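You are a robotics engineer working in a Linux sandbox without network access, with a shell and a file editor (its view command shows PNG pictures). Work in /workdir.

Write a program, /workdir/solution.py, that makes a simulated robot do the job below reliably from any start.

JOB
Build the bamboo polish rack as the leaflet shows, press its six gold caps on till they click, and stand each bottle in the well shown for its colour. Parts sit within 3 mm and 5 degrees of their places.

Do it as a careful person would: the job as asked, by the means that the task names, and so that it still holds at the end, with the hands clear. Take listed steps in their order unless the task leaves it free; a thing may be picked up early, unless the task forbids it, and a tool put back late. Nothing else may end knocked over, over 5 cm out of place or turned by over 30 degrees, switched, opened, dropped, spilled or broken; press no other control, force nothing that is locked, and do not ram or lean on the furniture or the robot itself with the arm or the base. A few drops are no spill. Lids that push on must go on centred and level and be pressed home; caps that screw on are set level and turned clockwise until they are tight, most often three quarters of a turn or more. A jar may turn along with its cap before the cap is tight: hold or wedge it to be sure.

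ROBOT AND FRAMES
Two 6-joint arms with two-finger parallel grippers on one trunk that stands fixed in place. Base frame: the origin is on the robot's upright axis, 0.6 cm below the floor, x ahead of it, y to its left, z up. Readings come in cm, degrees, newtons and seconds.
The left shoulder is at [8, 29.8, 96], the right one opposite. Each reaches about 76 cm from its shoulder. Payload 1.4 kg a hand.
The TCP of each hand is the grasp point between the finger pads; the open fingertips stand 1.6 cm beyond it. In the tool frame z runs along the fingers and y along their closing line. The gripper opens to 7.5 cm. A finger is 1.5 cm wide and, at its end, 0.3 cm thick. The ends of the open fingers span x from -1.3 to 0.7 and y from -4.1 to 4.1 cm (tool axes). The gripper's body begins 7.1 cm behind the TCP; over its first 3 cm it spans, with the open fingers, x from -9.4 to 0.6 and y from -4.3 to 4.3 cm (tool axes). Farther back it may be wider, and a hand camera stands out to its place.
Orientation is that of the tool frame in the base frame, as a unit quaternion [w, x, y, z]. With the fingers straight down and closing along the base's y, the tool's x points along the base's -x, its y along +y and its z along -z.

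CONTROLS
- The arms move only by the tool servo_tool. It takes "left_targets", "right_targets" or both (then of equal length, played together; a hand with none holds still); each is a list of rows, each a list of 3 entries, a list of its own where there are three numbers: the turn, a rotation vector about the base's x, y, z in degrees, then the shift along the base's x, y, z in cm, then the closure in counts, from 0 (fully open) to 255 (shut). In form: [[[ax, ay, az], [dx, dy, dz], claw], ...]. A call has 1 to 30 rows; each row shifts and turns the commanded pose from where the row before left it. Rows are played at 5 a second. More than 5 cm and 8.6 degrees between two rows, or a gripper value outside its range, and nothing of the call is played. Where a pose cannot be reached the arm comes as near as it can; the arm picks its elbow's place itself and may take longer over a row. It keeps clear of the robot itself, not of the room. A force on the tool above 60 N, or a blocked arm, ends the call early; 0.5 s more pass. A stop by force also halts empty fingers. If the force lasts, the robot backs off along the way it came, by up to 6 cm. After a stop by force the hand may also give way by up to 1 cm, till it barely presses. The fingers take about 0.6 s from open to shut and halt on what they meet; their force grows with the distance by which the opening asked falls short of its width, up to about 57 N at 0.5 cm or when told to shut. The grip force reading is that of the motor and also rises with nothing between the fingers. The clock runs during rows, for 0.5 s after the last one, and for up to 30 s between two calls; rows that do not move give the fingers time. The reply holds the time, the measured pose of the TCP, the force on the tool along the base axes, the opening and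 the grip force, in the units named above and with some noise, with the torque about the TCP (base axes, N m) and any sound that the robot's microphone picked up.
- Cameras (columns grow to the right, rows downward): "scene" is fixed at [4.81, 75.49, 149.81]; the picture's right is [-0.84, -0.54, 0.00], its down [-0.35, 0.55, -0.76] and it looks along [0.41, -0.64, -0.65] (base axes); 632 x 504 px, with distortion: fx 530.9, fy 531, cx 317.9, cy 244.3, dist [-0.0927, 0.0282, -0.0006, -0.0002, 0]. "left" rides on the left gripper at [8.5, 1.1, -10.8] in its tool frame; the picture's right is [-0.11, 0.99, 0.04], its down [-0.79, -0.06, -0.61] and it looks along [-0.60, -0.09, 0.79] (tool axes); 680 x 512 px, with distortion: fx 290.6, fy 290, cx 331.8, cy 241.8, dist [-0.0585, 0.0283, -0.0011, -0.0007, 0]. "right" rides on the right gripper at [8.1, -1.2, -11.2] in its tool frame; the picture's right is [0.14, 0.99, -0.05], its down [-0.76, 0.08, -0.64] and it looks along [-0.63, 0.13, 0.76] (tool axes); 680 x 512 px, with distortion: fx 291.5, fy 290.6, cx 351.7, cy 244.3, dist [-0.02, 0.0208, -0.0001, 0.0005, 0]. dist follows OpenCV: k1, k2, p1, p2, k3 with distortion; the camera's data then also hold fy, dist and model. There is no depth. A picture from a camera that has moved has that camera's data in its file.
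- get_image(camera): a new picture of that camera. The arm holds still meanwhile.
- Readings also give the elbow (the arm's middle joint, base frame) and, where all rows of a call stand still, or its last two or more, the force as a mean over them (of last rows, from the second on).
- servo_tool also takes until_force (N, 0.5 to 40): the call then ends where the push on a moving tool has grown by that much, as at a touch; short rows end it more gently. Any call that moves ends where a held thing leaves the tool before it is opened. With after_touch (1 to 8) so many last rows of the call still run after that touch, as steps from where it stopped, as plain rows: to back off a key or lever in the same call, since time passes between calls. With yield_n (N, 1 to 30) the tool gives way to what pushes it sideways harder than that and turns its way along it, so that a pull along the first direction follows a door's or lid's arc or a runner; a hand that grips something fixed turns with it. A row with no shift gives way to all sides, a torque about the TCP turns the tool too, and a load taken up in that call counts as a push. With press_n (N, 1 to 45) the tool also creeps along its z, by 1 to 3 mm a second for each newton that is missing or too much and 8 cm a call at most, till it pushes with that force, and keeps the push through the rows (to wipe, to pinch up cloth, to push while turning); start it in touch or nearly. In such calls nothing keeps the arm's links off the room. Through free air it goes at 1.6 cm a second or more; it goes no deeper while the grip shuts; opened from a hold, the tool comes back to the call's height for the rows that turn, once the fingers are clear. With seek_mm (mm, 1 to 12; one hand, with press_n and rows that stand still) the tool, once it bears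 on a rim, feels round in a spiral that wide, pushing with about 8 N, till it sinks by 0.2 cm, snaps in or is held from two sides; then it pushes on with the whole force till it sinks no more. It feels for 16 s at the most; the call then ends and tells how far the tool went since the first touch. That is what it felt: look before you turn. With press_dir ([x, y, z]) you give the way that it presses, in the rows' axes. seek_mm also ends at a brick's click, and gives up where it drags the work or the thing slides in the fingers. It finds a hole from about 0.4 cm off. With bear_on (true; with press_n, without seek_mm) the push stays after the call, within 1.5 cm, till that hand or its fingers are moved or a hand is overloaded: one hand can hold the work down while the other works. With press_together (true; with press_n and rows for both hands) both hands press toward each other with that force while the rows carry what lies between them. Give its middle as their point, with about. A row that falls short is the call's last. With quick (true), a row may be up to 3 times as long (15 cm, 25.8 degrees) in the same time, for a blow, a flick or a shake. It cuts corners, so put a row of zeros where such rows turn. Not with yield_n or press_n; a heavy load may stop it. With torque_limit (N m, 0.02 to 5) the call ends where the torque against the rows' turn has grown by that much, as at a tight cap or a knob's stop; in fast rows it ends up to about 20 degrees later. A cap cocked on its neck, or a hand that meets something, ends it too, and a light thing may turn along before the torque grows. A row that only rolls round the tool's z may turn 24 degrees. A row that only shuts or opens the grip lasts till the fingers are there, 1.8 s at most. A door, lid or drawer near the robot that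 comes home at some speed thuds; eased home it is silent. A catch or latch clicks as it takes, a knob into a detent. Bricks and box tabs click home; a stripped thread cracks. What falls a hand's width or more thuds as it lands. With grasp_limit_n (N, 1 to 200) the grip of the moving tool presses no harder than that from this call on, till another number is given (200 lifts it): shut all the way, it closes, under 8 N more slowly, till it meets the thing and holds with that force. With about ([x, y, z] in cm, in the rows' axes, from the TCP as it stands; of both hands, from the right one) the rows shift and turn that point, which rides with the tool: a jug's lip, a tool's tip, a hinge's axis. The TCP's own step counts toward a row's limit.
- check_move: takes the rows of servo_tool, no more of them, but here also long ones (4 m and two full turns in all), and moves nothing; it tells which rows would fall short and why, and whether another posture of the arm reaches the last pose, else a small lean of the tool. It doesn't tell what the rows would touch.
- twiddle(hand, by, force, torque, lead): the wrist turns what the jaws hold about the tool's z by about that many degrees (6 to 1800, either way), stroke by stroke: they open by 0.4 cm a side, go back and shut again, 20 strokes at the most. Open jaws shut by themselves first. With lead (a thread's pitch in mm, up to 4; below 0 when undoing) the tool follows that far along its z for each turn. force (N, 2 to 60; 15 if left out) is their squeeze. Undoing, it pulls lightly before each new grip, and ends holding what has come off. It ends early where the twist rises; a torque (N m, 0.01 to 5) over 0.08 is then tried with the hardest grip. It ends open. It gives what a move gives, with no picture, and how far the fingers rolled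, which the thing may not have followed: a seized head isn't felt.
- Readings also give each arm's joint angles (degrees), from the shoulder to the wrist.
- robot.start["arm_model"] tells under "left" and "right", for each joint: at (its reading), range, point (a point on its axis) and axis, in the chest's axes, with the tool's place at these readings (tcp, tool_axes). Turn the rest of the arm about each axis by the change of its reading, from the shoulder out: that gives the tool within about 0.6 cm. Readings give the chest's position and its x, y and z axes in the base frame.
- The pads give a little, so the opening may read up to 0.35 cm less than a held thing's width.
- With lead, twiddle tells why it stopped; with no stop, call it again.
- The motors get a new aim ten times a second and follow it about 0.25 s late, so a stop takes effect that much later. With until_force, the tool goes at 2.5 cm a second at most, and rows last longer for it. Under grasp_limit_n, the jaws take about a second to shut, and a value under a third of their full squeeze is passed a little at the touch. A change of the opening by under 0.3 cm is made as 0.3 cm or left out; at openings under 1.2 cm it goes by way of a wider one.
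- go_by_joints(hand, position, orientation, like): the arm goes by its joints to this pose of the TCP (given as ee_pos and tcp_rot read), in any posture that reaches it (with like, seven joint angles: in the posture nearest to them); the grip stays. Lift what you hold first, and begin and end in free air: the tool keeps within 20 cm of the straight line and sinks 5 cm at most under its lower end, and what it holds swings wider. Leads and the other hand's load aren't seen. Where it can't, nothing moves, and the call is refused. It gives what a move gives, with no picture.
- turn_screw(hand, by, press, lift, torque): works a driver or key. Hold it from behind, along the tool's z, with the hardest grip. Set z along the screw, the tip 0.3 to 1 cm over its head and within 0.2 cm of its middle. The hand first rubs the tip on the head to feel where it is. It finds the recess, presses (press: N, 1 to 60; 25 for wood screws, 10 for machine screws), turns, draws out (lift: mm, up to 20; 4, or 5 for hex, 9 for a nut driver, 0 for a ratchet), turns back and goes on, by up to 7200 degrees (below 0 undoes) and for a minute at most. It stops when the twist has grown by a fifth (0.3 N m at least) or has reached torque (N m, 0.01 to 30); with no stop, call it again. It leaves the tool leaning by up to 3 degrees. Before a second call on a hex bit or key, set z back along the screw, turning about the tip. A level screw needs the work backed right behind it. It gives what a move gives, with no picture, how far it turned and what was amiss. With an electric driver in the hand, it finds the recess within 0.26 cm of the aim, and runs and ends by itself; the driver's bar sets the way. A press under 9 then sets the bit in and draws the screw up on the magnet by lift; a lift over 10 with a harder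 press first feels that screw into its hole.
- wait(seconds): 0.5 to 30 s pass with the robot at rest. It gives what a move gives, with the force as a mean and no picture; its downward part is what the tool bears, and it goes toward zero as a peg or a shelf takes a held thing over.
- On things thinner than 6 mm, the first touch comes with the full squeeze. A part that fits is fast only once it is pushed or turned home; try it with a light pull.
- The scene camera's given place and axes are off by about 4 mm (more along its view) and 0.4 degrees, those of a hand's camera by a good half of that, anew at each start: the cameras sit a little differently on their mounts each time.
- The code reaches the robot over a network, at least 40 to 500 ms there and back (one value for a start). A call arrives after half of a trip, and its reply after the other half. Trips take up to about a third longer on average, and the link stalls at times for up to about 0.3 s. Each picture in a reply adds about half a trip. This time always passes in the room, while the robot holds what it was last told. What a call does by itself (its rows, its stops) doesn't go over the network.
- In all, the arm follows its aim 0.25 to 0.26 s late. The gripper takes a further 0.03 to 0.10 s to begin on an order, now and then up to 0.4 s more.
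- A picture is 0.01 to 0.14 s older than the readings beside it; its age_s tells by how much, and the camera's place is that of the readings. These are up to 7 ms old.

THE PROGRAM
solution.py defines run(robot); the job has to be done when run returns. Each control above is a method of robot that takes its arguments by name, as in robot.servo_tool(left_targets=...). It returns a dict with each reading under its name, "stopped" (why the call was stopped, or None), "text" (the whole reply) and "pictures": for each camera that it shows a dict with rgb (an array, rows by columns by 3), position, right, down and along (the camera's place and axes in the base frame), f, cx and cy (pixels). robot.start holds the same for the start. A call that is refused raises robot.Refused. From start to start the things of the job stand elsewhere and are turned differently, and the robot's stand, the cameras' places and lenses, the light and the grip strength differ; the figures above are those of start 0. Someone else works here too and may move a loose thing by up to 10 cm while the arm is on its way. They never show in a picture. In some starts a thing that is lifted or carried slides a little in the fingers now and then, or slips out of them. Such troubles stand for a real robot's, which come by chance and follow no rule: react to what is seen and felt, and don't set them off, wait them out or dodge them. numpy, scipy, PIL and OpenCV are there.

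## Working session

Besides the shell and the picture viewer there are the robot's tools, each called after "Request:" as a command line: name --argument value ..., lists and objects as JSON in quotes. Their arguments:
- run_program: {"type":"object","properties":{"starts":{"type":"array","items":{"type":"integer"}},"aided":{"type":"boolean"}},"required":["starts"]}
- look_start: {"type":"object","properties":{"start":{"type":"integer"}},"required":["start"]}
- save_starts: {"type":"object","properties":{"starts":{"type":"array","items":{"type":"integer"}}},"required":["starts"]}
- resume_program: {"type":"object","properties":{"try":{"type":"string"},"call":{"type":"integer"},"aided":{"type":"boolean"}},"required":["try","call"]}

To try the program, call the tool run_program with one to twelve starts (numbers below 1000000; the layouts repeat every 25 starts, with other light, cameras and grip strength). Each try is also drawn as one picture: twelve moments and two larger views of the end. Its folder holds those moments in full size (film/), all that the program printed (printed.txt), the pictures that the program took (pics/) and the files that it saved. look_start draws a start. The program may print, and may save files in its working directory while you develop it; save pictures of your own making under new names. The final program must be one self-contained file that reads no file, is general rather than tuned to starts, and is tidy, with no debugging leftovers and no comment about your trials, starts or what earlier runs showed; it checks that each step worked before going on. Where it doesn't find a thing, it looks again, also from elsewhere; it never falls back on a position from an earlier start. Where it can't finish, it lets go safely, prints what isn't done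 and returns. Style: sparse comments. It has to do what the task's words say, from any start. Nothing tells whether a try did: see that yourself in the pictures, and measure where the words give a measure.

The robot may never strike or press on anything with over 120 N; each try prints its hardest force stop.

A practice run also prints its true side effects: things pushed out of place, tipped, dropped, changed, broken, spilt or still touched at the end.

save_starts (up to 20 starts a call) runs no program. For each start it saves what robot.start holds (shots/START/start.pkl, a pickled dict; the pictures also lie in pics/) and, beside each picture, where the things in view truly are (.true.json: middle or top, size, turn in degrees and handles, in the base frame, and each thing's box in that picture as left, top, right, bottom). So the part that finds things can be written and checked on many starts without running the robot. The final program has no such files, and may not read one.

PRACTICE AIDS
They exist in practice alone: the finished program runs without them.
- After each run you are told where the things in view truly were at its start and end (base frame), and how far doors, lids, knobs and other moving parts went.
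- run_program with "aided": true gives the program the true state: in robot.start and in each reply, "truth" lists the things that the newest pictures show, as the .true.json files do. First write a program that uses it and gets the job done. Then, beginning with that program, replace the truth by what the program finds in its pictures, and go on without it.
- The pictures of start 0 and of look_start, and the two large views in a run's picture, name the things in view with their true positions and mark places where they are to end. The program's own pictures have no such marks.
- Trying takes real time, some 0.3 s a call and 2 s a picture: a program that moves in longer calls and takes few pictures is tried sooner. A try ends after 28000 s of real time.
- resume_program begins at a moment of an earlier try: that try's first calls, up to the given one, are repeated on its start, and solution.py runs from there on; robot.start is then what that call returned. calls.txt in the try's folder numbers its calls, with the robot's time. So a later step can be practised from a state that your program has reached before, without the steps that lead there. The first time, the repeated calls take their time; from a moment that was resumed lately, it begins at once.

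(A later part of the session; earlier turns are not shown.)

```bash
cd /workdir && cat parts/j_job.py
```

```text
# ---------------------------------------------------------------- the job

BASE_DRAG = 2.5
TRIES = 8
FRAME = [(SIDE, end) for end in (1, -1)] + [(SHELF, row) for row in range(3)]
PEGS = [(CAP, row, end) for row in (2, 1, 0) for end in (-1, 1)]
WELLS = [(BOTTLE, row, column) for row in (2, 1, 0) for column in (2, 1, 0)]


def between_pads(shape, local, point):
    """A part's pose in the tool once the closing fingers have centred and aligned it."""
    across = local[1, :3]
    if shape.period or abs(across[2]) > 0.7:
        across = np.sign(across) * (np.abs(across) == np.abs(across).max())
    else:
        across = unit(across * (1, 1, 0))
    grip = apply(local, point)
    turn = np.cross(local[:3, :3] @ across, (0, 1, 0)) / RAD
    return shift(0, -grip[1], 0) @ about(rot(turn * (np.linalg.norm(turn) < (4 if shape is CAP else 20))), grip) @ local


class Job:
    def __init__(self, robot):
        self.bench = Bench(robot)
        self.world, self.planner = self.bench.world, Planner(self.bench)
        self.bottles, self.built, self.done, self.silent = [], {}, set(), collections.Counter()

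    def peg(self, end, row, height):
        """A point on a peg's axis, at a height above its step."""
        return apply(self.world.place_of(self.built[SIDE, end]), np.array([0, ROW_Y[row], STEP_TOP[row] + height]) * self.world.scale)

    def seat(self, place):
        """The pose that a part has to take, going by the parts that are already there."""
        shape, *index = place
        base, s = self.bench.base.local, self.world.scale
        if shape is SIDE:
            return base @ shift(index[0] * SLOT_X * s, 0, SLOT_FLOOR * s)
        if shape is SHELF:
            a, b = (self.peg(end, index[0], PEG_HEIGHT) for end in (-1, 1))
            return pose(rz(np.arctan2(*(b - a)[1::-1]) / RAD), (a + b) / 2 - UP * PEG_HEIGHT * s)
        if shape is CAP:
            return pose(base[:3, :3], self.peg(index[1], index[0], PEG_HEIGHT) - UP * (PEG_HEIGHT - SHELF_TOP) * s)
        return self.world.place_of(self.built[SHELF, index[0]]) @ shift(WELL_X[index[1]] * s, 0, WELL_FLOOR * s)

    def confirm(self, thing, arm):
        """Makes sure, just before the hand comes down, that nothing has been moved."""
        expected = self.world.middle_of(thing)
        arm.look()
        note("  before grip", thing.fit, np.linalg.norm(self.world.middle_of(thing) - expected))  # dev
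        if thing.just_found:
            thing.lost |= thing.fits_worse(0.55, 0.3)
        else:
            thing.lost |= thing.fits_worse(0.8, 0.55) or np.linalg.norm(self.world.middle_of(thing) - expected) > 1
        if any(other.lost and not other.missed for other in self.world.things):
            raise Trouble("a part isn't where it was")

    def grasp(self, thing, stop):
        arm, hold, world = self.bench.use(stop.arm.hand), stop.hold, self.world
        world.reframe(thing, inv(world.place_of(thing)) @ stop.T)
        arm.open_on_the_way(hold.opening)
        arm.travel(arm.joints(raised(stop.T @ hold.tool, stop.height)))
        self.confirm(thing, arm)
        if thing.shape is BASE:
            arm.slide(raised(thing.local @ hold.tool, 1.3))
            arm.look()
            arm.slide(raised(thing.local @ hold.tool, 1.0))
            arm.trim(0.1)
        arm.slide(world.place_of(thing) @ hold.tool)
        arm.trim(0.12)
        arm.grip(0)
        note("  grip", arm.width, hold.width, arm.reply[arm.hand + "_grasp_force"])  # dev
        if abs(arm.width - hold.width) > 0.4:
            arm.grip(max(hold.opening, arm.width + 1))
            thing.lost = True
            raise Trouble(f"the {thing.shape.name} wasn't gripped")

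    def pick(self, thing, stop):
        arm, world = stop.arm, self.world
        self.grasp(thing, stop)
        world.hand_over(thing, arm.hand, arm.hand, arm.q)
        world.constrain(thing, between_pads(thing.shape, thing.local, stop.hold.point), (0, 1, 0, 1, 0, 1),
                        (0.4, 1.0, 0.4, 0.05, 0.04, 0.05), PAD * UP)
        arm.held, arm.hold, arm.picked_at, thing.just_found = thing, stop.hold, arm.q, False
        arm.lift(3.5, learn=0.7)
        arm.look()

    def inspect(self, arm):
        """Looks how the held part sits in the fingers, over the bare spot that it came from."""
        arm.lift(2, learn=0)
        arm.travel(arm.lifted(arm.picked_at, 6))
        self.world.loosen(arm.held, after_slide(arm.held.shape), PAD * UP)
        arm.look()

    def release(self, arm, carrier, height):
        thing, arm.held = arm.held, None
        self.world.hand_over(thing, carrier, arm.hand, arm.q)
        self.world.loosen(thing, np.array([1, 1, 0.5, 0.06, 0.06, 0.08]))
        arm.grip(arm.hold.opening)
        arm.lift(height)
        arm.look()

    def put_down(self, stop):
        arm, thing = stop.arm, stop.arm.held
        T = stop.T @ stop.hold.tool @ inv(arm.hold.tool)
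        fitting = Fitting(arm, shift(*T[:3, 3]), T, np.zeros(3), (0, 0, 0), (0, 0, 3))
        arm.travel(arm.joints(fitting.tool()))
        arm.look()
        fitting.then(3, offset=(0, 0, 0.5)).then(3, offset=(0, 0, 0)).then(1, force=(0, 0, -1)).go()
        thing.lost = stop.hold is not arm.hold or lean_of(T) > 45
        self.release(arm, None, stop.height)

    def insert(self, thing, place, stop):
        arm, s = stop.arm, self.world.scale
        entry, fit = FITS[thing.shape]
        pivot, turn, offset = entry(s)
        way = pose(rz(round(yaw_of(inv(self.seat(place)) @ stop.T) / 15) * 15))

        def poised(height):
            seat = self.seat(place)
            return Fitting(arm, seat, seat @ way, pivot, turn, offset + UP * height)

        def still_held_as(known):
            arm.look()
            ends = thing.shape.skin * s * (1 if thing.shape.period else UP)
            note("  slid", np.linalg.norm(apply(known, ends) - apply(thing.local, ends), axis=1).max())  # dev
            return np.linalg.norm(apply(known, ends) - apply(thing.local, ends), axis=1).max() < 0.4 and not thing.fits_worse(0.5, 0.3)

        def go_in(wary):
            known = thing.local
            arm.travel(arm.joints(poised(3.5).tool()))
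            for height in (0.9, 0.6):
                if not still_held_as(known) and wary:
                    return False
                self.check_base()
                fitting = poised(height)
                arm.slide(fitting.tool())
            arm.trim(0.1)
            keep("fit", self, place, stop, fitting)  # dev
            self.world.loosen(self.bench.base, on_table(0.15, 0.6))
            return fit(fitting, s)

        for wary in (True, True, False):
            if go_in(wary):
                break
            note("MISFIT", thing.shape.name)  # dev
            self.inspect(arm)
        else:
            raise Trouble(f"the {thing.shape.name} wouldn't go in")
        self.world.reframe(thing, inv(way))
        self.release(arm, self.bench.base, stop.height)
        self.built[place] = thing
        if not self.sits(place):
            self.world.loosen(thing, np.array([3, 3, 1, 0.2, 0.2, 0.2]))
            self.verify([place], arm)

    def verify(self, places, arm):
        """Looks from more and more sides till each of these parts has been seen in its place."""
        target = np.mean([self.world.middle_of(self.built[place]) for place in places], 0)
        arm.open_on_the_way(FULL_OPENING)
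        try:
            for way in SEARCH_LOOKS:
                if places and arm.look_at(target, [way]):
                    places = [place for place in places if not self.sits(place)]
        finally:
            for thing in map(self.built.pop, places):
                thing.lost = thing.fit is None or thing.fits_worse(0.6, 0.4)
        if places:
            raise Trouble(f"a {places[0][0].name} doesn't sit in its place")

    def move_aside(self, thing, kept_free):
        pick, put = self.planner.aside(thing, kept_free=kept_free)
        note("ASIDE", thing.shape.name, pick.arm.hand, pick.T[:2, 3], put.T[:2, 3])  # dev
        self.pick(thing, pick)
        self.put_down(put)

    def make_room(self, thing):
        """Deals with a part that no grip gets at."""
        obstacle = self.planner.obstacle(thing)
        if obstacle:
            self.move_aside(obstacle, [shift(*self.world.middle_of(thing)[:2], 0)])
        else:
            self.rake(thing)

    def rake(self, thing):
        """Draws a part nearer or into the open with the shut fingers."""
        def fingers(offset):
            return pose(R, self.world.top_of(thing) + offset - R @ touch)

        arm, R, touch, stroke = self.planner.rake(thing)
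        note("RAKE", thing.shape.name, self.world.top_of(thing), 180 - lean_of(R), touch)  # dev
        self.bench.use(arm.hand).open_on_the_way(3)
        arm.travel(arm.joints(fingers(3 * UP)))
        self.confirm(thing, arm)
        arm.grip(0)
        arm.slide(fingers(0.6 * UP))
        arm.look()
        arm.slide(fingers(0.4 * UP))
        arm.trim(0.1)
        path = [arm.joints(fingers(share * stroke)) for share in np.r_[0, 0, 0, np.linspace(0, 1, 14), 1, 1]]
        force = (0.1 * stroke - UP) * (0.7 if thing.shape is CAP else 2)
        thing.lost = True
        arm.play(path, [arm.push_for(q, force * (min(1, k / 8), min(1, k / 8), min(1, k / 2)), touch) for k, q in enumerate(path)])
        thing.local = shift(*stroke) @ thing.local
        arm.lift(4, learn=0)
        self.bench.find_again(thing)

    def check_base(self):
        base = self.bench.base
        if base.lost or base.fits_worse(0.3, 0) and all(thing.fit is None or thing.fits_worse(0.4, 0.4) for thing in self.built.values()):
            base.lost = True
            raise Trouble("the base isn't where it was")

    def sits(self, place):
        """Whether the last picture shows the part in its place."""
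        thing = self.built[place]
        off = inv(self.seat(place)) @ self.world.place_of(thing)
        note("  seated", twist_of(off), thing.fit)  # dev
        seen = thing.fit is not None and not thing.fits_worse(0.6, 0.4)
        return seen and np.linalg.norm(off[:2, 3]) < 0.35 and abs(off[2, 3]) < 0.5 and lean_of(off) < (3 if thing.shape.period else 6)

    def fetch_base(self):
        """Clears a way and drags the bare base by its rim to within a short reach."""
        world, base = self.world, self.bench.base
        for _ in range(3):
            way, blocking = self.planner.base_move()
            if not way:
                break
            for thing in sorted(blocking, key=lambda thing: -thing.shape.skin[:, 2].max()):
                self.move_aside(thing, way)
            keep("step", self)  # dev
            stop = self.planner.base_grip(way)
            arm = stop.arm
            self.grasp(base, stop)
            start, in_hand = base.local, inv(arm.tool()) @ base.local
            step = (way[-1] - start)[:3, 3]
            shares = (1 - np.cos(np.linspace(0, np.pi, 8 + int(np.linalg.norm(step))))) / 2
            path = [arm.joints(blend(start, way[-1], share) @ inv(in_hand)) for share in shares]
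            base.lost = True
            arm.play(path, [arm.push_for(q, BASE_DRAG * unit(step), in_hand[:3, 3]) for q in path])
            arm.play([arm.q] * 3)
            world.put(base, None, level(arm.tool() @ in_hand, 0), on_table(0.5, 3))
            arm.grip(stop.hold.opening)
            arm.lift(4)
            arm.open_on_the_way(FULL_OPENING)
            arm.look_at(base.local[:3, 3], SEARCH_LOOKS[:2])
            note("dragged", arm.hand, base.local[:2, 3], yaw_of(base.local), base.fit)  # dev

    def press(self, place):
        """Presses a cap from straight above, ever harder, till it clicks. Pressed off centre, it cocks and needs another try."""
        def fingers(height):
            return pose(R, self.world.top_of(cap) + UP * height - R @ (FINGERTIPS + (0, aside, 0)))

        def bear(forces):
            arm.play([q] * len(forces), [arm.push_for(q, -1.12 * force * UP, FINGERTIPS) for force in forces])

        cap = self.built[place]
        hand, R = self.planner.presser(cap)
        arm = self.bench.use(hand)
        for aside in (0, 0.17, -0.17):
            arm.open_on_the_way(4)
            arm.travel(arm.joints(fingers(2)))
            arm.look()
            arm.grip(0)
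            arm.slide(fingers(0.4))
            arm.trim(0.08)
            arm.slide(fingers(0), learn=0)
            q, clicks = arm.aim, arm.clicks
            # The jolt of a stiff cap going home may stop the arm.
            with contextlib.suppress(Trouble):
                bear([1, 4, 9, 14])
                for force in (20, 26, 31, 35, 39, 43, 46, 49, 52):
                    bear([force] * 2)
                    if arm.clicks > clicks or arm.overdrive() > 14.6 or np.linalg.norm(arm.reply[hand + "_force"]) > 49:
                        break
                note("  press", hand, aside, force, arm.reply[hand + "_force"], arm.overdrive(), arm.clicks > clicks)  # dev
                bear(np.linspace(force, 0, 8))
            if arm.clicks > clicks:
                self.done.add((self.press, place))
                del self.silent[place]
                return arm.lift(2, learn=0)
            arm.lift(2, learn=0)
        self.verify([place], arm)
        self.silent[place] += 1
        if self.silent[place] < 3:
            raise Trouble("a cap didn't click")

    def install(self, place):
        shape, *index = place
        if shape is BOTTLE:
            thing = self.bottles[3 * (2 - index[0]) + index[1]]
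        else:
            thing = min(self.loose(shape), key=self.remoteness)
        for _ in range(7):
            if thing.lost:
                self.bench.find_again(thing)
            pick, put, final = self.planner.carry(thing, self.seat(place))
            if not pick:
                self.make_room(thing)
                continue
            note("CARRY", shape.name, self.world.things.index(thing), index, pick.arm.hand, "tilt", round(180 - lean_of(pick.hold.tool)), pick.hold.point, pick.cost, put.cost, final)  # dev
            self.pick(thing, pick)
            if final:
                return self.insert(thing, place, put)
            self.put_down(put)
        raise Trouble(f"a {shape.name} couldn't be brought to its place")

    def remoteness(self, thing):
        """Low for the parts to take first: those on the rack, then the near ones."""
        middle = self.world.middle_of(thing)
        return np.linalg.norm(middle - mount_of(self.bench.nearest_arm(middle).hand)) + 200 * thing.lost - 100 * self.lies_on_rack(thing)

    def lies_on_rack(self, thing):
        points = apply(inv(self.bench.base.local) @ self.world.place_of(thing), thing.shape.skin * self.world.scale)
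        return BASE.distance(points / self.world.scale * (1, 1, 0)).min() <= 0

    def loose(self, shape):
        return [thing for thing in self.world.all(shape) if thing not in self.built.values()]

    def free_hands(self):
        """After a trouble: backs off, and puts down whatever is still in the fingers."""
        for arm in self.bench.arms.values():
            if arm.held:
                arm.pause()
            if arm.held and arm.width < arm.hold.width - 0.6:
                self.world.hand_over(arm.held, None, arm.hand, arm.q)
                arm.held.lost, arm.held = True, None
            if arm.tool()[2, 3] < 18:
                arm.glide([arm.lifted(arm.q, height) for height in (1.5, 3)], 0.5, 0)
            if arm.held:
                thing = arm.held
                self.put_down(self.planner.aside(thing, [Stop(arm, arm.hold, arm.tool(), 0, 0)])[1])
                thing.lost = True

    def survey(self):
        self.bottles = self.bench.survey()

    def check_bottles(self):
        self.verify(WELLS, self.bench.use(self.bench.nearest_arm(self.bench.base.local[:3, 3]).hand))

    def withdraw(self):
        for arm in self.bench.arms.values():
            arm.park()

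    def pending(self):
        """The steps that are still to do, in the leaflet's order."""
        steps = [(self.survey,), (self.fetch_base,)]
        steps += [(self.install, place) for place in FRAME + PEGS]
        steps += [(self.press, (CAP, row, end)) for end in (1, -1) for row in range(3)]
        steps += [(self.install, place) for place in WELLS] + [(self.check_bottles,), (self.withdraw,)]
        return [step for step in steps if not (step[-1] in self.built if step[0] == self.install else step in self.done)]

    def build(self):
        troubles, troubled = collections.Counter(), False
        while self.pending():
            action, *arguments = step = self.pending()[0]
            if DEV.get("stop") == len(self.built) and self.bottles: return  # dev
            try:
                if troubled:
                    self.free_hands()
                keep("step", self)  # dev
                if self.bottles:
                    self.bench.find_lost()
                action(*arguments)
                self.done.add(step)
                troubled = False
            except Trouble as trouble:
                note("TROUBLE", trouble)  # dev
                print(f"Trying again: {trouble}.")
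                troubles[step] += 1
                troubled = True
                if troubles[step] == TRIES:
                    raise

    def let_go(self):
        """Leaves the table safely, as far as that can be done."""
        for action in (self.free_hands, self.free_hands, self.withdraw):
            with contextlib.suppress(Trouble):
                action()

    def report(self):
        for action, *places in self.pending():
            print("Not done:", action.__name__.replace("_", " "), *[f"{shape.name} {index}" for shape, *index in places])
        for _, *index in self.silent:
            print(f"Not confirmed: no click was heard from cap {index}")


def run(robot):
    job = Job(robot)
    try:
        job.build()
    except Trouble as trouble:
        print(f"Giving up: {trouble}.")
        job.let_go()
    job.report()
```

```bash
cd /workdir && cat parts/f_arm.py
```

```text
# ---------------------------------------------------------------- moving the arms

STIFFNESS = np.array([80, 80, 80, 10, 10, 10.0])
FRICTION = np.array([0.12, 0.24, 0.18, 0.13, 0.11, 0.15])
FULL_OPENING = 7.5
LEAFLET = Shape("leaflet", 360, {}, [], [((-29.5, -5, -1), (10.3, 25, 0))])
WALL = Shape("wall", 360, {}, [], [((0, -20, 0), (100, 0, 80))])


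class Trouble(Exception):
    """A step went wrong; the job looks again and has another try."""


def camera_pose(picture):
    u, _, v = np.linalg.svd(np.array([picture["right"], picture["down"], picture["along"]], float).T)
    return pose(u @ v, picture["position"])


def hand_balls(width, bracket):
    """Balls (x, y, z, radius) in the tool frame that outline fingers, body and camera."""
    balls = []
    for z in (1.5, 1.0, 0.3, -0.4, -1.1, -1.9, -2.7, -3.5, -4.4, -5.3, -6.2):
        far, out = np.interp(-z, (-1.6, 1, 5.3, 7.1), (-0.5, -2.3, -7.1, -8.6)), np.interp(-z, (-1.6, 1, 5.3), (0.3, 0.75, 2.4))
        for x, y in itertools.product(np.linspace(far + 0.1, 0.5, 2 + int(-far / 0.9)), (0.1, out - 0.1)):
            balls += [(x, side * (width / 2 + y), z, 0.1) for side in (-1, 1)]
    body = lattice(np.linspace(-8.4, -0.4, 6), np.linspace(-3.5, 3.5, 5), [-7.3], [1.0])
    motor = lattice([-HAND_OFFSET], [0], (-11, -14, -17), [3.8])
    return np.vstack([balls, body, motor, [(*apply(bracket, (0, 0, -1)), 1.8), (4, 0, -12.5, 1.8)]])


class Arm:
    def __init__(self, robot, world, hand):
        self.robot, self.world, self.hand = robot, world, hand
        self.held = self.hold = self.picked_at = None
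        self.clicks = self.shortfalls = 0
        self.lag, self.trend = np.zeros(6), np.zeros(6)
        self.read(robot.start)
        self.aim, self.command = self.q, fk(hand, self.q)
        self.claw = self.counts(self.width)
        self.home = ik(hand, pose(tool_rot(0, 0), mount_of(hand) + (17, 4 * SIGN[hand], 1)))

    @staticmethod
    def counts(width):
        return int(np.clip(255 * (1 - width / FULL_OPENING), 0, 255))

    def read(self, reply):
        self.reply = reply
        self.clicks += any(sound in reply["text"] for sound in ("snap", "click"))
        self.q = ik(self.hand, read_pose(reply, self.hand), measured=True)
        self.width = reply[self.hand + "_grip_width"]

    def tool(self):
        return self.world.tool(self.hand, self.q)

    def play(self, path, pushes=itertools.repeat(0)):
        """Follows these joint readings, one row each where the step allows it, making up for sag and friction."""
        rows = []
        for q, push in zip(path, pushes):
            self.trend, self.aim = np.clip(self.trend + (q - self.aim) / 0.15, -1, 1), q
            T = fk(self.hand, q + self.lag + FRICTION * self.trend + push)
            turn, step = rotvec(T[:3, :3] @ self.command[:3, :3].T), T[:3, 3] - self.command[:3, 3]
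            count = 1 + int(max(np.linalg.norm(turn) / 8.4, np.linalg.norm(step) / 4.8))
            rows += [[(turn / count).tolist(), (step / count).tolist(), self.claw]] * count
            self.command = T
        for first in range(0, len(rows), 30):
            self.send(rows[first:first + 30])

    def send(self, rows):
        try:
            self.read(self.robot.servo_tool(**{self.hand + "_targets": rows}))
            stopped = self.reply["stopped"]
        except self.robot.Refused as refusal:
            stopped = f"refused ({refusal})"
        if stopped:
            self.aim, self.command = self.q, fk(self.hand, self.q)
            raise Trouble(f"the {self.hand} arm was stopped: {stopped}")

    def overdrive(self):
        """How far the most loaded joint trails its command."""
        asked = ik(self.hand, self.command)
        return np.inf if asked is None else np.abs(asked - self.q).max()

    def short_of_aim(self):
        miss = twist_of(inv(fk(self.hand, self.q)) @ fk(self.hand, self.aim))
        return np.linalg.norm(miss[:3]) > 5 or np.linalg.norm(miss[3:]) > 2

    def glide(self, waypoints, pace=1.0, learn=0.3):
        """Moves through free air along straight lines in joint space, easing in and out."""
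        corners = np.array([self.q, *waypoints])
        dense = np.vstack([np.linspace(a, b, 8, endpoint=False) for a, b in zip(corners, corners[1:])] + [corners[-1]])
        poses = [fk(self.hand, q) for q in dense]
        steps = np.array([twist_of(inv(A) @ B) for A, B in zip(poses, poses[1:])])
        effort = np.r_[0, np.cumsum(np.maximum(np.linalg.norm(steps[:, :3], axis=1) / 8, np.linalg.norm(steps[:, 3:], axis=1) / 4))]
        count = int(np.ceil(effort[-1] / pace + 1.4))
        speed = np.minimum(1, np.minimum((np.arange(count) + 1) / 2, (count - np.arange(count)) / 3))
        marks = np.cumsum(np.r_[speed, 0]) / speed.sum() * effort[-1]
        self.play(np.array([np.interp(marks, effort, column) for column in dense.T]).T)
        if self.short_of_aim():
            self.play([self.aim] * 3)
        if self.short_of_aim():
            note("resync", self.hand, self.aim - self.q)  # dev
            self.lag, self.shortfalls = np.zeros(6), self.shortfalls + 1
            if self.shortfalls > 1 and "out of reach" not in self.reply["text"]:
                self.command = fk(self.hand, self.q)
            raise Trouble(f"the {self.hand} arm fell short")
        self.shortfalls = 0
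        self.lag = np.clip(self.lag + learn * np.clip(self.aim - self.q, -0.8, 0.8), -2, 2)

    def joints(self, T):
        q = self.world.joints(self.hand, T, rounds=6)
        if not within_limits(q, -3):
            raise Trouble(f"a pose is out of the {self.hand} arm's reach")
        return q

    def slide(self, T, pace=0.5, learn=0.7):
        """Moves the tool along a straight line."""
        start = self.tool()
        self.glide([self.joints(blend(start, T, share)) for share in (1 / 3, 2 / 3, 1)], pace, learn)

    def lift(self, height, learn=0.3):
        way = [self.world.joints(self.hand, raised(self.tool(), height * share), rounds=6) for share in (1 / 3, 2 / 3, 1)]
        self.glide(way if all(within_limits(q, -3) for q in way) else [self.lifted(self.q, height)], 0.5, learn)

    def trim(self, tolerance):
        """Takes out what friction has left of the last move's error. A larger one means that the hand touches something."""
        for _ in range(3):
            miss = (fk(self.hand, self.aim) - fk(self.hand, self.q))[:3, 3]
            note("  trim", miss)  # dev
            if not tolerance < np.linalg.norm(miss * (1, 1, 0.7)) < 0.8:
                break
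            self.play([self.aim] * 2)
            self.lag = np.clip(self.lag + 0.8 * (self.aim - self.q), -2, 2)

    def push_for(self, q, force, point):
        """How far the soft joints must be overdriven at q to exert a force at a point of the tool frame."""
        here = apply(self.world.tool(self.hand, q), point)
        levers = np.array([apply(self.world.tool(self.hand, q + 0.01 * e), point) - here for e in np.eye(6)]) / RAD
        return levers @ force / STIFFNESS / RAD

    def grip(self, width):
        if self.counts(width) != self.claw:
            self.claw = self.counts(width)
            self.pause()

    def pause(self):
        self.send([[[0, 0, 0], [0, 0, 0], self.claw]])

    def open_on_the_way(self, width):
        self.claw, self.width = self.counts(width), max(self.width, width)

    def snap(self):
        """A picture taken with the arm at rest."""
        for _ in range(4):
            picture = self.robot.get_image(camera=self.hand)["pictures"][self.hand]
            before, self.q = self.q, ik(self.hand, camera_pose(picture) @ inv(self.world.brackets[self.hand]), measured=True)
            if np.abs(twist_of(inv(fk(self.hand, before)) @ fk(self.hand, self.q))[3:]).max() < 0.08:
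                break
            note("resnap", self.q - before)  # dev
        return View(self.hand, picture, self.q, self.width)

    def look(self):
        view = self.snap()
        self.world.age(self.held)
        self.world.track(view)
        saw(self.world, view)  # dev
        return view

    def clearance(self, configurations, width, load=None, ignore=(), extra=(), floor=0.0, tips=0.0):
        """For each configuration, the gap between the arm with its load (shape, pose in the tool) and all else."""
        world = self.world
        balls = hand_balls(width, world.bracket(self.hand))
        if load:
            balls = np.vstack([balls, np.c_[apply(load[1], load[0].skin * world.scale), np.zeros(len(load[0].skin))]])
        radii = np.r_[balls[:, 3] - tips * (balls[:, 2] > 0.5), 4.0, 4.0, 4.0, 3.5]
        points = []
        for q in configurations:
            _, fore, wrist, _, tool = world.links(self.hand, q)
            points += [apply(tool, balls[:, :3]), apply(fore, np.outer((1, 0.75, 0.5), UP * FOREARM)), apply(wrist, WRIST_MOTOR)]
        points = np.vstack(points)
        radii = np.tile(radii, len(configurations))
        gap = points[:, 2] - radii - floor
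        solids = [(thing.shape, world.place_of(thing), world.scale) for thing in world.standing() if thing not in ignore]
        solids += [(shape, T, world.scale) for shape, T in extra] + [(shape, T, 1.0) for shape, T in world.fixtures()]
        for shape, T, scale in solids:
            near = np.linalg.norm(points - apply(T, shape.middle * scale), axis=1) - radii < shape.radius + 3
            if near.any():
                gap[near] = np.minimum(gap[near], shape.distance(apply(inv(T), points[near]) / scale) * scale - radii[near])
        return np.minimum(gap.reshape(len(configurations), -1).min(1), [min(3, body_gap(q) + 1) for q in configurations])

    def lifted(self, q, height):
        """A configuration with the hand about that much higher."""
        higher = ik(self.hand, raised(fk(self.hand, q), height))
        if higher is None or higher[2] < LOW_LIMIT[2]:
            swing = height / np.linalg.norm((fk(self.hand, q)[:3, 3] - mount_of(self.hand))[:2]) / RAD
            higher = q + swing * np.array([0, -1, 0, 0.5, 0, 0])
        return np.clip(higher, LOW_LIMIT, HIGH_LIMIT)

    def travel(self, goal):
        """Goes to a configuration, passing over whatever stands between."""
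        load = self.held and (self.held.shape, self.held.local)
        heights = [self.world.tool(self.hand, q)[2, 3] for q in (self.q, goal)]
        ends = self.clearance([self.q, goal], self.width, load)
        best = None
        for level in (0, 11, 15, 19, 23, 27):
            way = [self.q] + [self.lifted(q, level - z) for q, z in zip((self.q, goal), heights) if level > z + 0.5] + [goal]
            samples = np.vstack([np.linspace(a, b, 3 + int(np.abs(b - a).max() / 2.5)) for a, b in zip(way, way[1:])])
            away = np.array([np.abs(samples - end).max(1) for end in (self.q, goal)])
            wanted = np.minimum(2.2, (ends[:, None] - 0.4 + 0.06 * away).min(0))
            spare = (self.clearance(samples, self.width, load) - wanted).min()
            if best is None or spare > best[0]:
                best = spare, way
            if spare >= 0:
                break
        if best[0] < -1.5:
            raise Trouble(f"the {self.hand} arm has no free way")
        self.glide(best[1][1:], 0.85 if self.held else 1.0)

    def park(self):
        if np.abs(self.q - self.home).max() > 3:
            self.travel(self.home)

    def viewpoint(self, target, distance, tilt, swing=0.0, roll=0.0):
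        """A free configuration, if there is one, from which the camera sees the target past the fingers."""
        offset = target - mount_of(self.hand)
        for flatter, farther in itertools.product((0, 10, 20, 30), (0, 3, 6, 10, 15)):
            R = tool_rot(np.arctan2(offset[1], offset[0]) / RAD + swing, tilt + flatter, roll)
            eye = target - (distance + farther) * R @ (-np.sin(22 * RAD), 0, np.cos(22 * RAD))
            q = self.world.joints(self.hand, pose(R, eye - R @ self.world.bracket(self.hand)[:3, 3]))
            if within_limits(q) and self.clearance([q], self.width, floor=2.0)[0] > 2.5:
                return q
        return None

    def look_at(self, target, ways):
        views = []
        for way in ways:
            q = self.viewpoint(target, *way)
            if q is not None:
                self.travel(q)
                views.append(self.look())
        return views
```

```bash
cd /workdir && cat parts/h_plan.py
```

```text
# ---------------------------------------------------------------- choosing how to carry a part

RELAY_COST = 3.3
RAKE_STROKE = 5.0


class Hold:
    """A way to grip a part: the tool's pose in the part's frame, with the pads' middle at the given point.
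    A part may be let go askew, to tip into its rest; the landing hold then tells how the hand stands to that rest."""

    def __init__(self, R, point, width, cost, floor=0.2, precise=True, slack=1.5, landing=None):
        tips = lattice((-0.5, 0.6), (-width / 2 - 0.5, width / 2 + 0.5), [1.6 - PAD]) @ R.T
        self.point = np.array([point[0], point[1], max(point[2], floor - tips[:, 2].min())])
        self.tool = pose(R, self.point - PAD * R[:, 2])
        self.width, self.cost, self.precise, self.landing = width, cost, precise, landing or self
        self.opening = min(width + slack, FULL_OPENING)
        corners = [lattice((-0.5, 0.6), (-self.opening / 2 - 0.3, self.opening / 2 + 0.3), [1.6]), lattice([-9.8], (-4.3, 4.3), [-5.9])]
        self.corners = apply(self.tool, np.vstack(corners))

    def lowest(self, T):
        """How low fingertips and gripper come with the part at T."""
        return (self.corners @ T[2, :3]).min() + T[2, 3]


def holds(shape, s):
    if shape is BASE:
        for end, y, tilt in itertools.product((-1, 1), (-5, -2.5, 0), (0, 10, 20, 30)):
            yield Hold(tool_rot(90, tilt), (end * 10.93 * s, y * s, 0), 1.75 * s, (tilt / 30) ** 2, 0.95 * s, slack=0.85)
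    elif shape is SIDE:
        for heading, tilt in itertools.product((90, -90), range(-10, 51, 10)):
            for cost, point in enumerate([(0, 2.3, 3.7), (0, 4.6, 5.8), (0, -1, 3.4)]):
                yield Hold(tool_rot(heading, tilt), np.array(point) * s, 1.2 * s, cost / 2 + ((tilt - 15) / 25) ** 2)
        for heading, tilt in itertools.product((0, 180), range(-60, 71, 10)):
            yield Hold(tool_rot(heading, tilt), (0, 5 * s, 0), 5 * s, 1.5 + ((tilt - 10) / 25) ** 2, 5.6 * s, -20 <= tilt <= 40)
    elif shape is SHELF:
        for x, tilt in itertools.product((0, -2.5, 2.5, -5, -7.5), range(0, 41, 10)):
            for skew in (0, -6, 6) if tilt < 30 else (0,):
                cost = (x / 3) ** 2 + ((tilt - 8) / 25) ** 2 + abs(skew)
                yield Hold(rx(skew) @ tool_rot(0, tilt), (x * s, 0, 0), 4.7 * s, cost, 0.25, abs(x) < 6 and not skew)
    elif shape is CAP:
        for tilt in (-34, -20, 0, 12, 24, 34, 42, 47, 51):
            yield Hold(tool_rot(0, tilt), (0, 0, 0.75), 1.6 * s, ((tilt - 12) / 22) ** 2, 0.3, -25 < tilt < 45)
        for way in (-1, 1):
            for tilt in (57, 147):
                yield fallen_cap_hold(tool_rot(0, way * tilt), s, 6, fallen_cap_hold(tool_rot(0, way * (tilt - 24)), s, 0))
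            for R in (tool_rot(0, way * 90), tool_rot(0, way * 123), rx(way * 90)):
                yield fallen_cap_hold(R, s, 10)
    else:
        for tilt in (-120, -90, -60, -45, -20, 0, 12, 24, 36, 48, 62, 90, 120):
            yield Hold(tool_rot(0, tilt), (0, 0, 5.2 * s), 1.55 * s, ((tilt - 12) / 30) ** 2, precise=abs(tilt) < 70)


def fallen_cap_hold(R, s, cost, landing=None):
    return Hold(R, 0.7 * UP - 0.3 * R[:, 2], 1.6 * s, cost, -np.inf, False, landing=landing)


def variants(shape, T):
    """The poses in which a part looks as it does at T."""
    if shape is BASE:
        return [T]
    if not shape.period and abs(T[2, 2]) < 0.7:
        T = T @ pose(rz(np.arctan2(T[2, 1], T[2, 0]) / RAD))
    return [T @ pose(rz(turn)) for turn in range(0, 360, shape.period or 15)]


def strain(q):
    """How awkward a configuration is."""
    if not within_limits(q):
        return np.inf
    spare = np.r_[np.minimum(q - LOW_LIMIT, HIGH_LIMIT - q), body_gap(q) - 1 if q[2] + 2 * abs(q[0]) > 120 else 3]
    if spare[-1] < 0:
        return np.inf
    return 2 * (np.maximum(0, 1 - spare / (10, 10, 30, 10, 10, 10, 3)) ** 2).sum() + ((q[[0, 4, 5]] / (90, 50, 150)) ** 2).sum()


class Stop:
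    """One end of a carry: an arm with a hold on the part at pose T, which it comes to from a height above."""

    def __init__(self, arm, hold, T, height, cost):
        self.arm, self.hold, self.T, self.height, self.cost = arm, hold, T, height, cost


class Planner:
    def __init__(self, bench):
        self.bench, self.world = bench, bench.world

    def stop(self, arm, thing, hold, T, entry=None, ignore=()):
        """The best way for this arm and hold to get at the part at pose T. The entry is the motion from T to where fitting starts."""
        world, shape, best, bound = self.world, thing.shape, None, np.inf
        bottom, top = np.sort(apply(T, shape.skin * world.scale)[:, 2])[[0, -1]]
        options = [(strain(world.joints(arm.hand, U @ hold.tool)), U) for U in variants(shape, T) if hold.lowest(U) > bottom]
        for cost, U in sorted(options, key=lambda option: option[0]):
            if cost >= bound:
                break
            height = max(3.5, top + 2 - apply(U, hold.point)[2])
            moves = [shift(0, 0, h) for h in (0, 1.5, height)] + ([] if entry is None else [entry, raised(entry, 3.5)])
            way = [world.joints(arm.hand, move @ U @ hold.tool) for move in moves]
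            if not all(within_limits(q, 0 if entry is None else 2) and q[2] > LOW_LIMIT[2] + 4 for q in way):
                continue
            gap = arm.clearance(way[:3], hold.opening, ignore=[thing, *ignore], extra=[(shape, U)] * (shape is not BASE), floor=-0.6, tips=0.5).min()
            cost = max([cost] + [strain(q) for q in way[2:4]]) + 4 * max(0, 1 - gap / 0.9) ** 2
            if gap > 0.3 and cost < bound:
                best, bound = Stop(arm, hold, U, height, cost), cost
        return best

    def stops(self, thing, T, choices, entry=None, ignore=()):
        stops = [self.stop(arm, thing, hold, T, entry, ignore) for arm in self.bench.arms.values() for hold in choices]
        return sorted(filter(None, stops), key=lambda stop: stop.cost + stop.hold.cost)

    def base_move(self):
        """The way to where the arms' levers are short enough to press each cap home, and the parts that stand in it."""
        world, base, s = self.world, self.bench.base, self.world.scale
        moves = lattice(np.arange(-15, 6), np.arange(-14, 15), (-16, -8, 0, 8, 16))
        poses = np.array([shift(x, y, 0) @ base.local @ pose(rz(turn)) for x, y, turn in moves])
        pegs = apply_all(poses, lattice((-SLOT_X, SLOT_X), ROW_Y, [0]) * s)
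        lever = np.min([np.linalg.norm((pegs - mount_of(hand))[..., :2], axis=2) for hand in SIGN], 0).max(1)
        costs = (np.maximum(0, lever - 45.3) / 1.2) ** 2 + (np.maximum(0, 39 - poses[:, 0, 3]) / 2) ** 2 + 8 * poses[:, 0, 0] ** 2
        costs += 1.5 * moves.any(1) + 0.05 * np.linalg.norm(moves * (1, 1, 0.3), axis=1)
        others = [thing for thing in world.standing() if thing is not base and not thing.carrier]
        feet = [apply(thing.local, thing.shape.skin * s) * (1, 1, 0) + 0.8 * UP for thing in others]
        rim = loop(oblong(11.8, 9))[:, :3] * s
        best, bound = ([], []), costs[~moves.any(1)][0]
        for k in np.argsort(costs):
            if costs[k] >= bound:
                break
            way = [blend(base.local, poses[k], share) for share in (0.25, 0.5, 0.75, 1)]
            gaps = np.min([BASE.distance(apply(inv(T), np.vstack(feet)) / s) * s for T in way], 0)
            gaps = np.minimum.reduceat(gaps, np.cumsum([0] + [len(points) for points in feet[:-1]]))
            blocking = [thing for thing, gap in zip(others, gaps) if gap < (3 if thing.in_holder else 1.6)]
            overhang = np.maximum(0, 0.5 - self.bench.room_at(apply_all(np.array(way), rim).reshape(-1, 3)))
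            cost = costs[k] + sum({SIDE: 100, SHELF: 4}.get(thing.shape, 1.0) for thing in blocking) + 0.3 * (overhang ** 2).sum()
            if cost < bound:
                best, bound = (way, blocking), cost
        note("base move", base.local[:2, 3], yaw_of(base.local), [(T[:2, 3], yaw_of(T)) for T in best[0][-1:]], [t.shape.name for t in best[1]], bound)  # dev
        return best

    def base_grip(self, way):
        """A hold on the base's rim with which one arm can drag it all the way."""
        base, options = self.bench.base, []
        for first in self.stops(base, base.local, list(holds(BASE, self.world.scale))):
            stops = [first] + [self.stop(first.arm, base, first.hold, T) for T in way]
            if all(stops):
                options.append((first.hold.cost + first.cost + max(stop.cost for stop in stops), first))
        if not options:
            raise Trouble("the base can't be reached")
        return min(options, key=lambda option: option[0])[1]

    def presser(self, cap):
        """The hand with the shorter lever over a cap, and how to turn it."""
        top = self.world.top_of(cap)
        arm = self.bench.nearest_arm(top)
        hand, offset, options = arm.hand, top - mount_of(arm.hand), []
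        for roll in range(-105, 106, 15):
            R = tool_rot(np.arctan2(offset[1], offset[0]) / RAD, 0, roll)
            way = [self.world.joints(hand, pose(R, top + UP * height - R @ FINGERTIPS)) for height in (0, 2.5)]
            cost = max(map(strain, way))
            if cost < np.inf and arm.clearance(way, 0.5, ignore=[cap]).min() > 0.5:
                options.append((cost, R))
        if not options:
            raise Trouble("a cap is too far away to be pressed")
        return hand, min(options, key=lambda option: option[0])[1]

    def obstacle(self, thing):
        """The nearest loose part that can be moved, if it is loose parts that keep the hands from a thing."""
        world, T, s = self.world, self.world.place_of(thing), self.world.scale
        loose = [other for other in world.standing() if other not in (thing, self.bench.base) and not other.carrier]
        loose.sort(key=lambda other: thing.shape.distance(apply(inv(T) @ other.local, other.shape.skin * s) / s).min())
        if self.stops(thing, T, list(holds(thing.shape, s)), ignore=loose[:3]):
            for other in loose[:3]:
                if self.stops(other, other.local, list(holds(other.shape, s))):
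                    return other
        return None

    def rake(self, thing):
        """How to lay the shut fingers on a part that no grip gets at: arm, turn of the tool, finger point, stroke."""
        world, top, is_cap = self.world, self.world.top_of(thing), thing.shape is CAP
        arm = self.bench.nearest_arm(top)
        offset, options = (top - mount_of(arm.hand)) * (1, 1, 0), []
        strokes = np.array([rz(turn) @ unit(offset) * -RAKE_STROKE for turn in ((0,) if is_cap else range(0, 360, 30))])
        room = np.min([self.room_for(thing, np.array([shift(*share * stroke) @ world.place_of(thing) for stroke in strokes])) / share
                       for share in (0.3, 1)], 0)
        stroke = strokes[np.argmin(np.abs(np.linalg.norm(offset + strokes, axis=1) - 38) ** 2 / 80 - np.minimum(room, 4))]
        for tilt, roll, tip in itertools.product(range(0, 72, 2), *(((-90, 90), (0, 0.3, 0.55)) if is_cap else ([0], [0]))):
            R = tool_rot(np.arctan2(offset[1], offset[0]) / RAD, tilt, roll)
            touch = np.array([-0.1, -0.45 * np.sign(R[2, 1]), 0.7 + tip] if roll else [0.6, 0, 1.6])
            way = [world.joints(arm.hand, pose(R, top + step - R @ touch)) for step in (3 * UP, 0, stroke)]
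            if all(within_limits(q, -2) for q in way) and arm.clearance(way, 0, ignore=[thing], tips=0.5).min() > 0.3:
                options.append((min(5, max(map(strain, way))) + ((tilt - (62 if roll else 30)) / 12) ** 2 + 3 * tip, R, touch))
        if not options or thing.carrier or thing.in_holder:
            raise Trouble(f"a {thing.shape.name} can't be reached")
        return arm, *min(options, key=lambda option: option[0])[1:], stroke

    def room_for(self, thing, poses, kept_free=()):
        """For each pose, the gap between a part's footprint and all else on the table."""
        skin, s = thing.shape.skin, self.world.scale
        points = apply_all(poses, skin[::1 + len(skin) // 40] * s).reshape(-1, 3) * (1, 1, 0) + 0.6 * UP
        room = self.bench.room_at(points) - 1
        for other in self.world.standing():
            if other is not thing and not other.carrier:
                room = np.minimum(room, other.shape.distance(apply(inv(other.local), points) / s) * s)
        for T in kept_free:
            room = np.minimum(room, BASE.distance(apply(inv(T), points) / s) * s - 2)
        return room.reshape(len(poses), -1).min(1)

    def free_poses(self, thing, rest, origin, kept_free):
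        """Poses on the table or the bare base where a part can be put down, each with a cost for being cramped or far off."""
        shape, s = thing.shape, self.world.scale
        rest = pose(rest[:3, :3], rest[:3, 3] * s)
        period = shape.period if abs(rest[2, 2]) > 0.9 else 360
        poses = np.array([shift(*spot) @ pose(rz(yaw)) @ rest for spot in spots_in((22, 62, -36, 42), 2.0)
                          for yaw in range(0, period or 1, 30)])
        found = [(T, max(0, 4 - gap) / 3 + np.linalg.norm(T[:3, 3] - origin) / 30)
                 for T, gap in zip(poses, self.room_for(thing, poses, kept_free)) if gap > 1.2]
        if shape is SIDE and not kept_free:
            found += [(self.bench.base.local @ pose(rz(yaw), (x, 0, BASE_TOP * s)) @ rest, 1.0)
                      for x in (-2, 2) for yaw in (-30, 0, 30, 150, 180, 210)]
        return found

    def relay(self, thing, firsts, lasts, rest, bound, kept_free=()):
        """The cheapest place to put a part down between one of the first holds and one of the last."""
        world, options = self.world, []
        poses = self.free_poses(thing, rest, firsts[0].T[:3, 3], kept_free)
        poses = [poses[k] for k in np.random.default_rng(0).permutation(len(poses))[:600 if thing.shape.period else 120]] + poses[-12:]

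        def rough(holders, T):
            ways = variants(thing.shape, T)[::1 if thing.shape.period else 3]
            costs = [(stop.cost + stop.hold.cost + strain(world.joints(stop.arm.hand, U @ hold.tool)), (stop, hold))
                     for stop, hold in holders for U in ways if hold.lowest(U) > 0]
            return min(costs, key=lambda option: option[0], default=(np.inf if holders else 0, None))

        for T, cramped in poses:
            cost, first = rough([(stop, stop.hold.landing) for stop in firsts], T)
            further, last = rough([(stop, stop.hold) for stop in lasts], T)
            options.append((cost + further + cramped, cramped, T, first, last))
        best = None
        for cost, cramped, T, *holders in sorted(options, key=lambda option: option[0])[:60]:
            if cost >= bound:
                break
            ends = [(stop, self.stop(stop.arm, thing, hold, T)) for stop, hold in filter(None, holders)]
            if all(there for _, there in ends):
                cost = cramped + sum(stop.cost + stop.hold.cost + there.cost for stop, there in ends)
                if cost < bound:
                    best, bound = ends[0], cost
        return best

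    def best_few(self, stops, count):
        return [stop for arm in self.bench.arms.values() for stop in [stop for stop in stops if stop.arm is arm][:count]]

    def aside(self, thing, firsts=None, kept_free=()):
        """Where to pick a part and where to put it down, leaving room for the base at each pose that is kept free."""
        shape, choices = thing.shape, list(holds(thing.shape, self.world.scale))
        firsts = firsts or self.stops(thing, self.world.place_of(thing), choices)
        righting = [Stop(arm, hold, None, 0, 0) for arm in self.bench.arms.values() for hold in choices
                    if not shape.period and 115 < lean_of(hold.tool) < 125]
        for rest, lasts in ((pose(), []), (shape.rests[-1], righting)):
            relay = self.relay(thing, self.best_few(firsts, 4), lasts, rest, np.inf, kept_free) if firsts else None
            if relay:
                return relay
        raise Trouble(f"there is no way to move a {thing.shape.name}")

    def carry(self, thing, seat):
        """The next carry toward the seat: where to pick (None out of reach), where to put, and whether that is the seat."""
        choices = list(holds(thing.shape, self.world.scale))
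        firsts = self.stops(thing, self.world.place_of(thing), choices)
        lasts = self.stops(thing, seat, [hold for hold in choices if hold.precise], entry_motion(thing.shape, seat, self.world.scale))
        if not firsts:
            return None, None, False
        if not lasts:
            raise Trouble(f"the place of a {thing.shape.name} can't be reached")
        direct = [(a.cost + a.hold.cost + 1.5 * b.cost, a, b) for a in firsts for b in lasts if (a.arm, a.hold) == (b.arm, b.hold)]
        cost, pick, put = min(direct, key=lambda option: option[0], default=(np.inf, None, None))
        if cost > RELAY_COST + 1:
            relay = self.relay(thing, self.best_few(firsts, 4), self.best_few(lasts, 2), pose(), cost - RELAY_COST)
            if relay or not pick:
                return *(relay or self.aside(thing, firsts)), False
        return pick, put, True
```

```bash
cd /workdir && cat parts/i_fit.py; ls runs/049_start73/state | tail -8; grep -n -A14 Traceback runs/049_start73/printed.txt | cut -c1-200; grep -n "snap" runs/049_start67/calls.txt | cut -c1-200
```

```text
# ---------------------------------------------------------------- fitting parts by feel

class Fitting:
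    """Guides the held part about its seat: a turn about the pivot, an offset and a force, all in the seat's axes."""

    def __init__(self, arm, seat, T, pivot, turn, offset):
        self.arm, self.seat, self.seated, self.pivot = arm, seat, inv(seat) @ T, np.array(pivot, float)
        self.state = {"turn": turn, "offset": offset, "force": (0, 0, 0), "at": pivot}
        self.path, self.pushes = [], []

    def target(self, turn, offset):
        return self.seat @ shift(*offset) @ about(rot(turn), self.pivot) @ self.seated @ inv(self.arm.held.local)

    def tool(self):
        return self.target(self.state["turn"], self.state["offset"])

    def then(self, rows, **changes):
        before = np.array(list(self.state.values()), float)
        self.state.update(changes)
        for turn, offset, force, at in np.linspace(before, np.array(list(self.state.values())), rows + 1)[1:]:
            self.path.append(self.arm.joints(self.target(turn, offset)))
            point = apply(self.arm.held.local @ inv(self.seated), at)
            self.pushes.append(self.arm.push_for(self.path[-1], self.seat[:3, :3] @ force, point))
        return self

    def go(self):
        """Plays the stages so far and gives the part's pose against the seat."""
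        path, pushes, self.path, self.pushes = self.path, self.pushes, [], []
        self.arm.play(path, pushes)
        off = inv(self.seat) @ self.arm.tool() @ self.arm.held.local @ inv(self.seated)
        note("  at", rotvec(off[:3, :3]), apply(off, self.pivot) - self.pivot, "F", self.arm.reply[self.arm.hand + "_force"], "asked", *self.state.values())  # dev
        return off


def side_entry(s):
    return np.array([0, 7.5 * s, 0]), (-6, 7, 0), (-0.25, -0.55, (BASE_TOP - SLOT_FLOOR) * s)


def fit_side(fitting, s):
    """The back corner finds the slot's wall, sinks, finds the slot's end, and the rest follows it in."""
    depth = (BASE_TOP - SLOT_FLOOR) * s
    fitting.then(3, offset=(-0.25, -0.55, depth)).then(2, force=(0, 0, -1.5))
    fitting.then(4, offset=(0.05, -0.55, depth - 0.3), force=(1.5, 0, -1.5))
    off = fitting.then(5, turn=(-6, 0, 0), offset=(0, -0.5, 0.2), force=(0, 0, -0.5)).go()
    if apply(off, fitting.pivot)[2] > depth - 0.35:
        return False
    fitting.then(4, offset=(0, -0.05, 0.15), force=(0, 1.2, 0))
    fitting.then(8, turn=(0, 0, 0), offset=(0, 0, 0), force=(0, 1.0, -1.5), at=(0, 2, 0))
    off = fitting.then(3, force=(0, 0, -6), at=(0, 0, 0)).then(3, force=(0, 0, -1)).go()
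    return apply(off, [fitting.pivot, -fitting.pivot])[:, 2].max() < 0.4


def shelf_entry(s):
    return np.zeros(3), (11, 0, 0), (0, -0.25, PEG_HEIGHT * s)


def fit_shelf(fitting, s):
    """Laid askew on the two pegs, the shelf is drawn back till their tips catch in its holes."""
    tip, holes = PEG_HEIGHT * s, [(-SLOT_X * s, 0, 0), (SLOT_X * s, 0, 0)]
    fitting.then(3, offset=(0, -0.25, tip)).then(2, force=(0, 0, -1.5))
    fitting.then(5, offset=(0, 0.1, tip - 0.2), force=(0, 1.6, -1.5))
    off = fitting.then(6, turn=(0, 0, 0), offset=(0, 0, tip - 0.8), force=(0, 0.3, -1.5)).go()
    if apply(off, holes)[:, 2].max() > tip - 0.35:
        return False
    off = fitting.then(5, offset=(0, 0, 0), force=(0, 0, -1)).then(3, force=(0, 0, -6)).then(3, force=(0, 0, -1)).go()
    return apply(off, holes)[:, 2].max() < 0.4


def cap_entry(s):
    return np.zeros(3), (22, 0, 0), (0, -0.12, (PEG_HEIGHT - SHELF_TOP) * s)


def fit_cap(fitting, s):
    """Laid askew on the peg, the cap is drawn back till the tip catches in its bore."""
    tip = (PEG_HEIGHT - SHELF_TOP) * s
    fitting.then(3, offset=(0, -0.12, tip - 0.1)).then(2, force=(0, 0.4, -1.2))
    fitting.then(5, offset=(0, 0.2, tip - 0.25), force=(0, 1.7, -1.2))
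    fitting.then(9, turn=(0, 0, 0), offset=(0, 0.1, tip - 0.5), force=(0, 0.6, -1.5))
    off = fitting.then(3, offset=(0, 0.1, 0.1), force=(0, 0, -4)).then(2, force=(0, 0, -1)).go()
    return off[2, 3] < 0.42 and np.linalg.norm(off[:2, 3] - (0, 0.1)) < 0.45


def bottle_entry(s):
    return np.array([0, -BOTTLE_RADIUS * s, 0]), (14, 0, 0), (0, 0.45, (SHELF_TOP - WELL_FLOOR) * s)


def fit_bottle(fitting, s):
    """The low edge of the leaning bottle dips into the well and is drawn to its wall."""
    rim = (SHELF_TOP - WELL_FLOOR) * s
    fitting.then(3, offset=(0, 0.45, rim - 0.3)).then(2, force=(0, 0, -1))
    fitting.then(5, offset=(0, -0.1, rim - 0.55), force=(0, -1.2, -1))
    fitting.then(6, turn=(0, 0, 0), offset=(0, 0, 0.15), force=(0, -0.2, -1), at=(0, 0, 0))
    off = fitting.then(3, offset=(0, 0, 0), force=(0, 0, -3)).then(2, force=(0, 0, -1)).go()
    return off[2, 3] < rim - 0.22


FITS = {SIDE: (side_entry, fit_side), SHELF: (shelf_entry, fit_shelf), CAP: (cap_entry, fit_cap), BOTTLE: (bottle_entry, fit_bottle)}


def entry_motion(shape, seat, s):
    pivot, turn, offset = FITS[shape][0](s)
    return seat @ shift(*offset) @ about(rot(turn), pivot) @ inv(seat)
386_fit.pkl
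390_step.pkl
404_fit.pkl
408_step.pkl
435_fit.pkl
439_step.pkl
440_end.pkl
440_step.pkl
```

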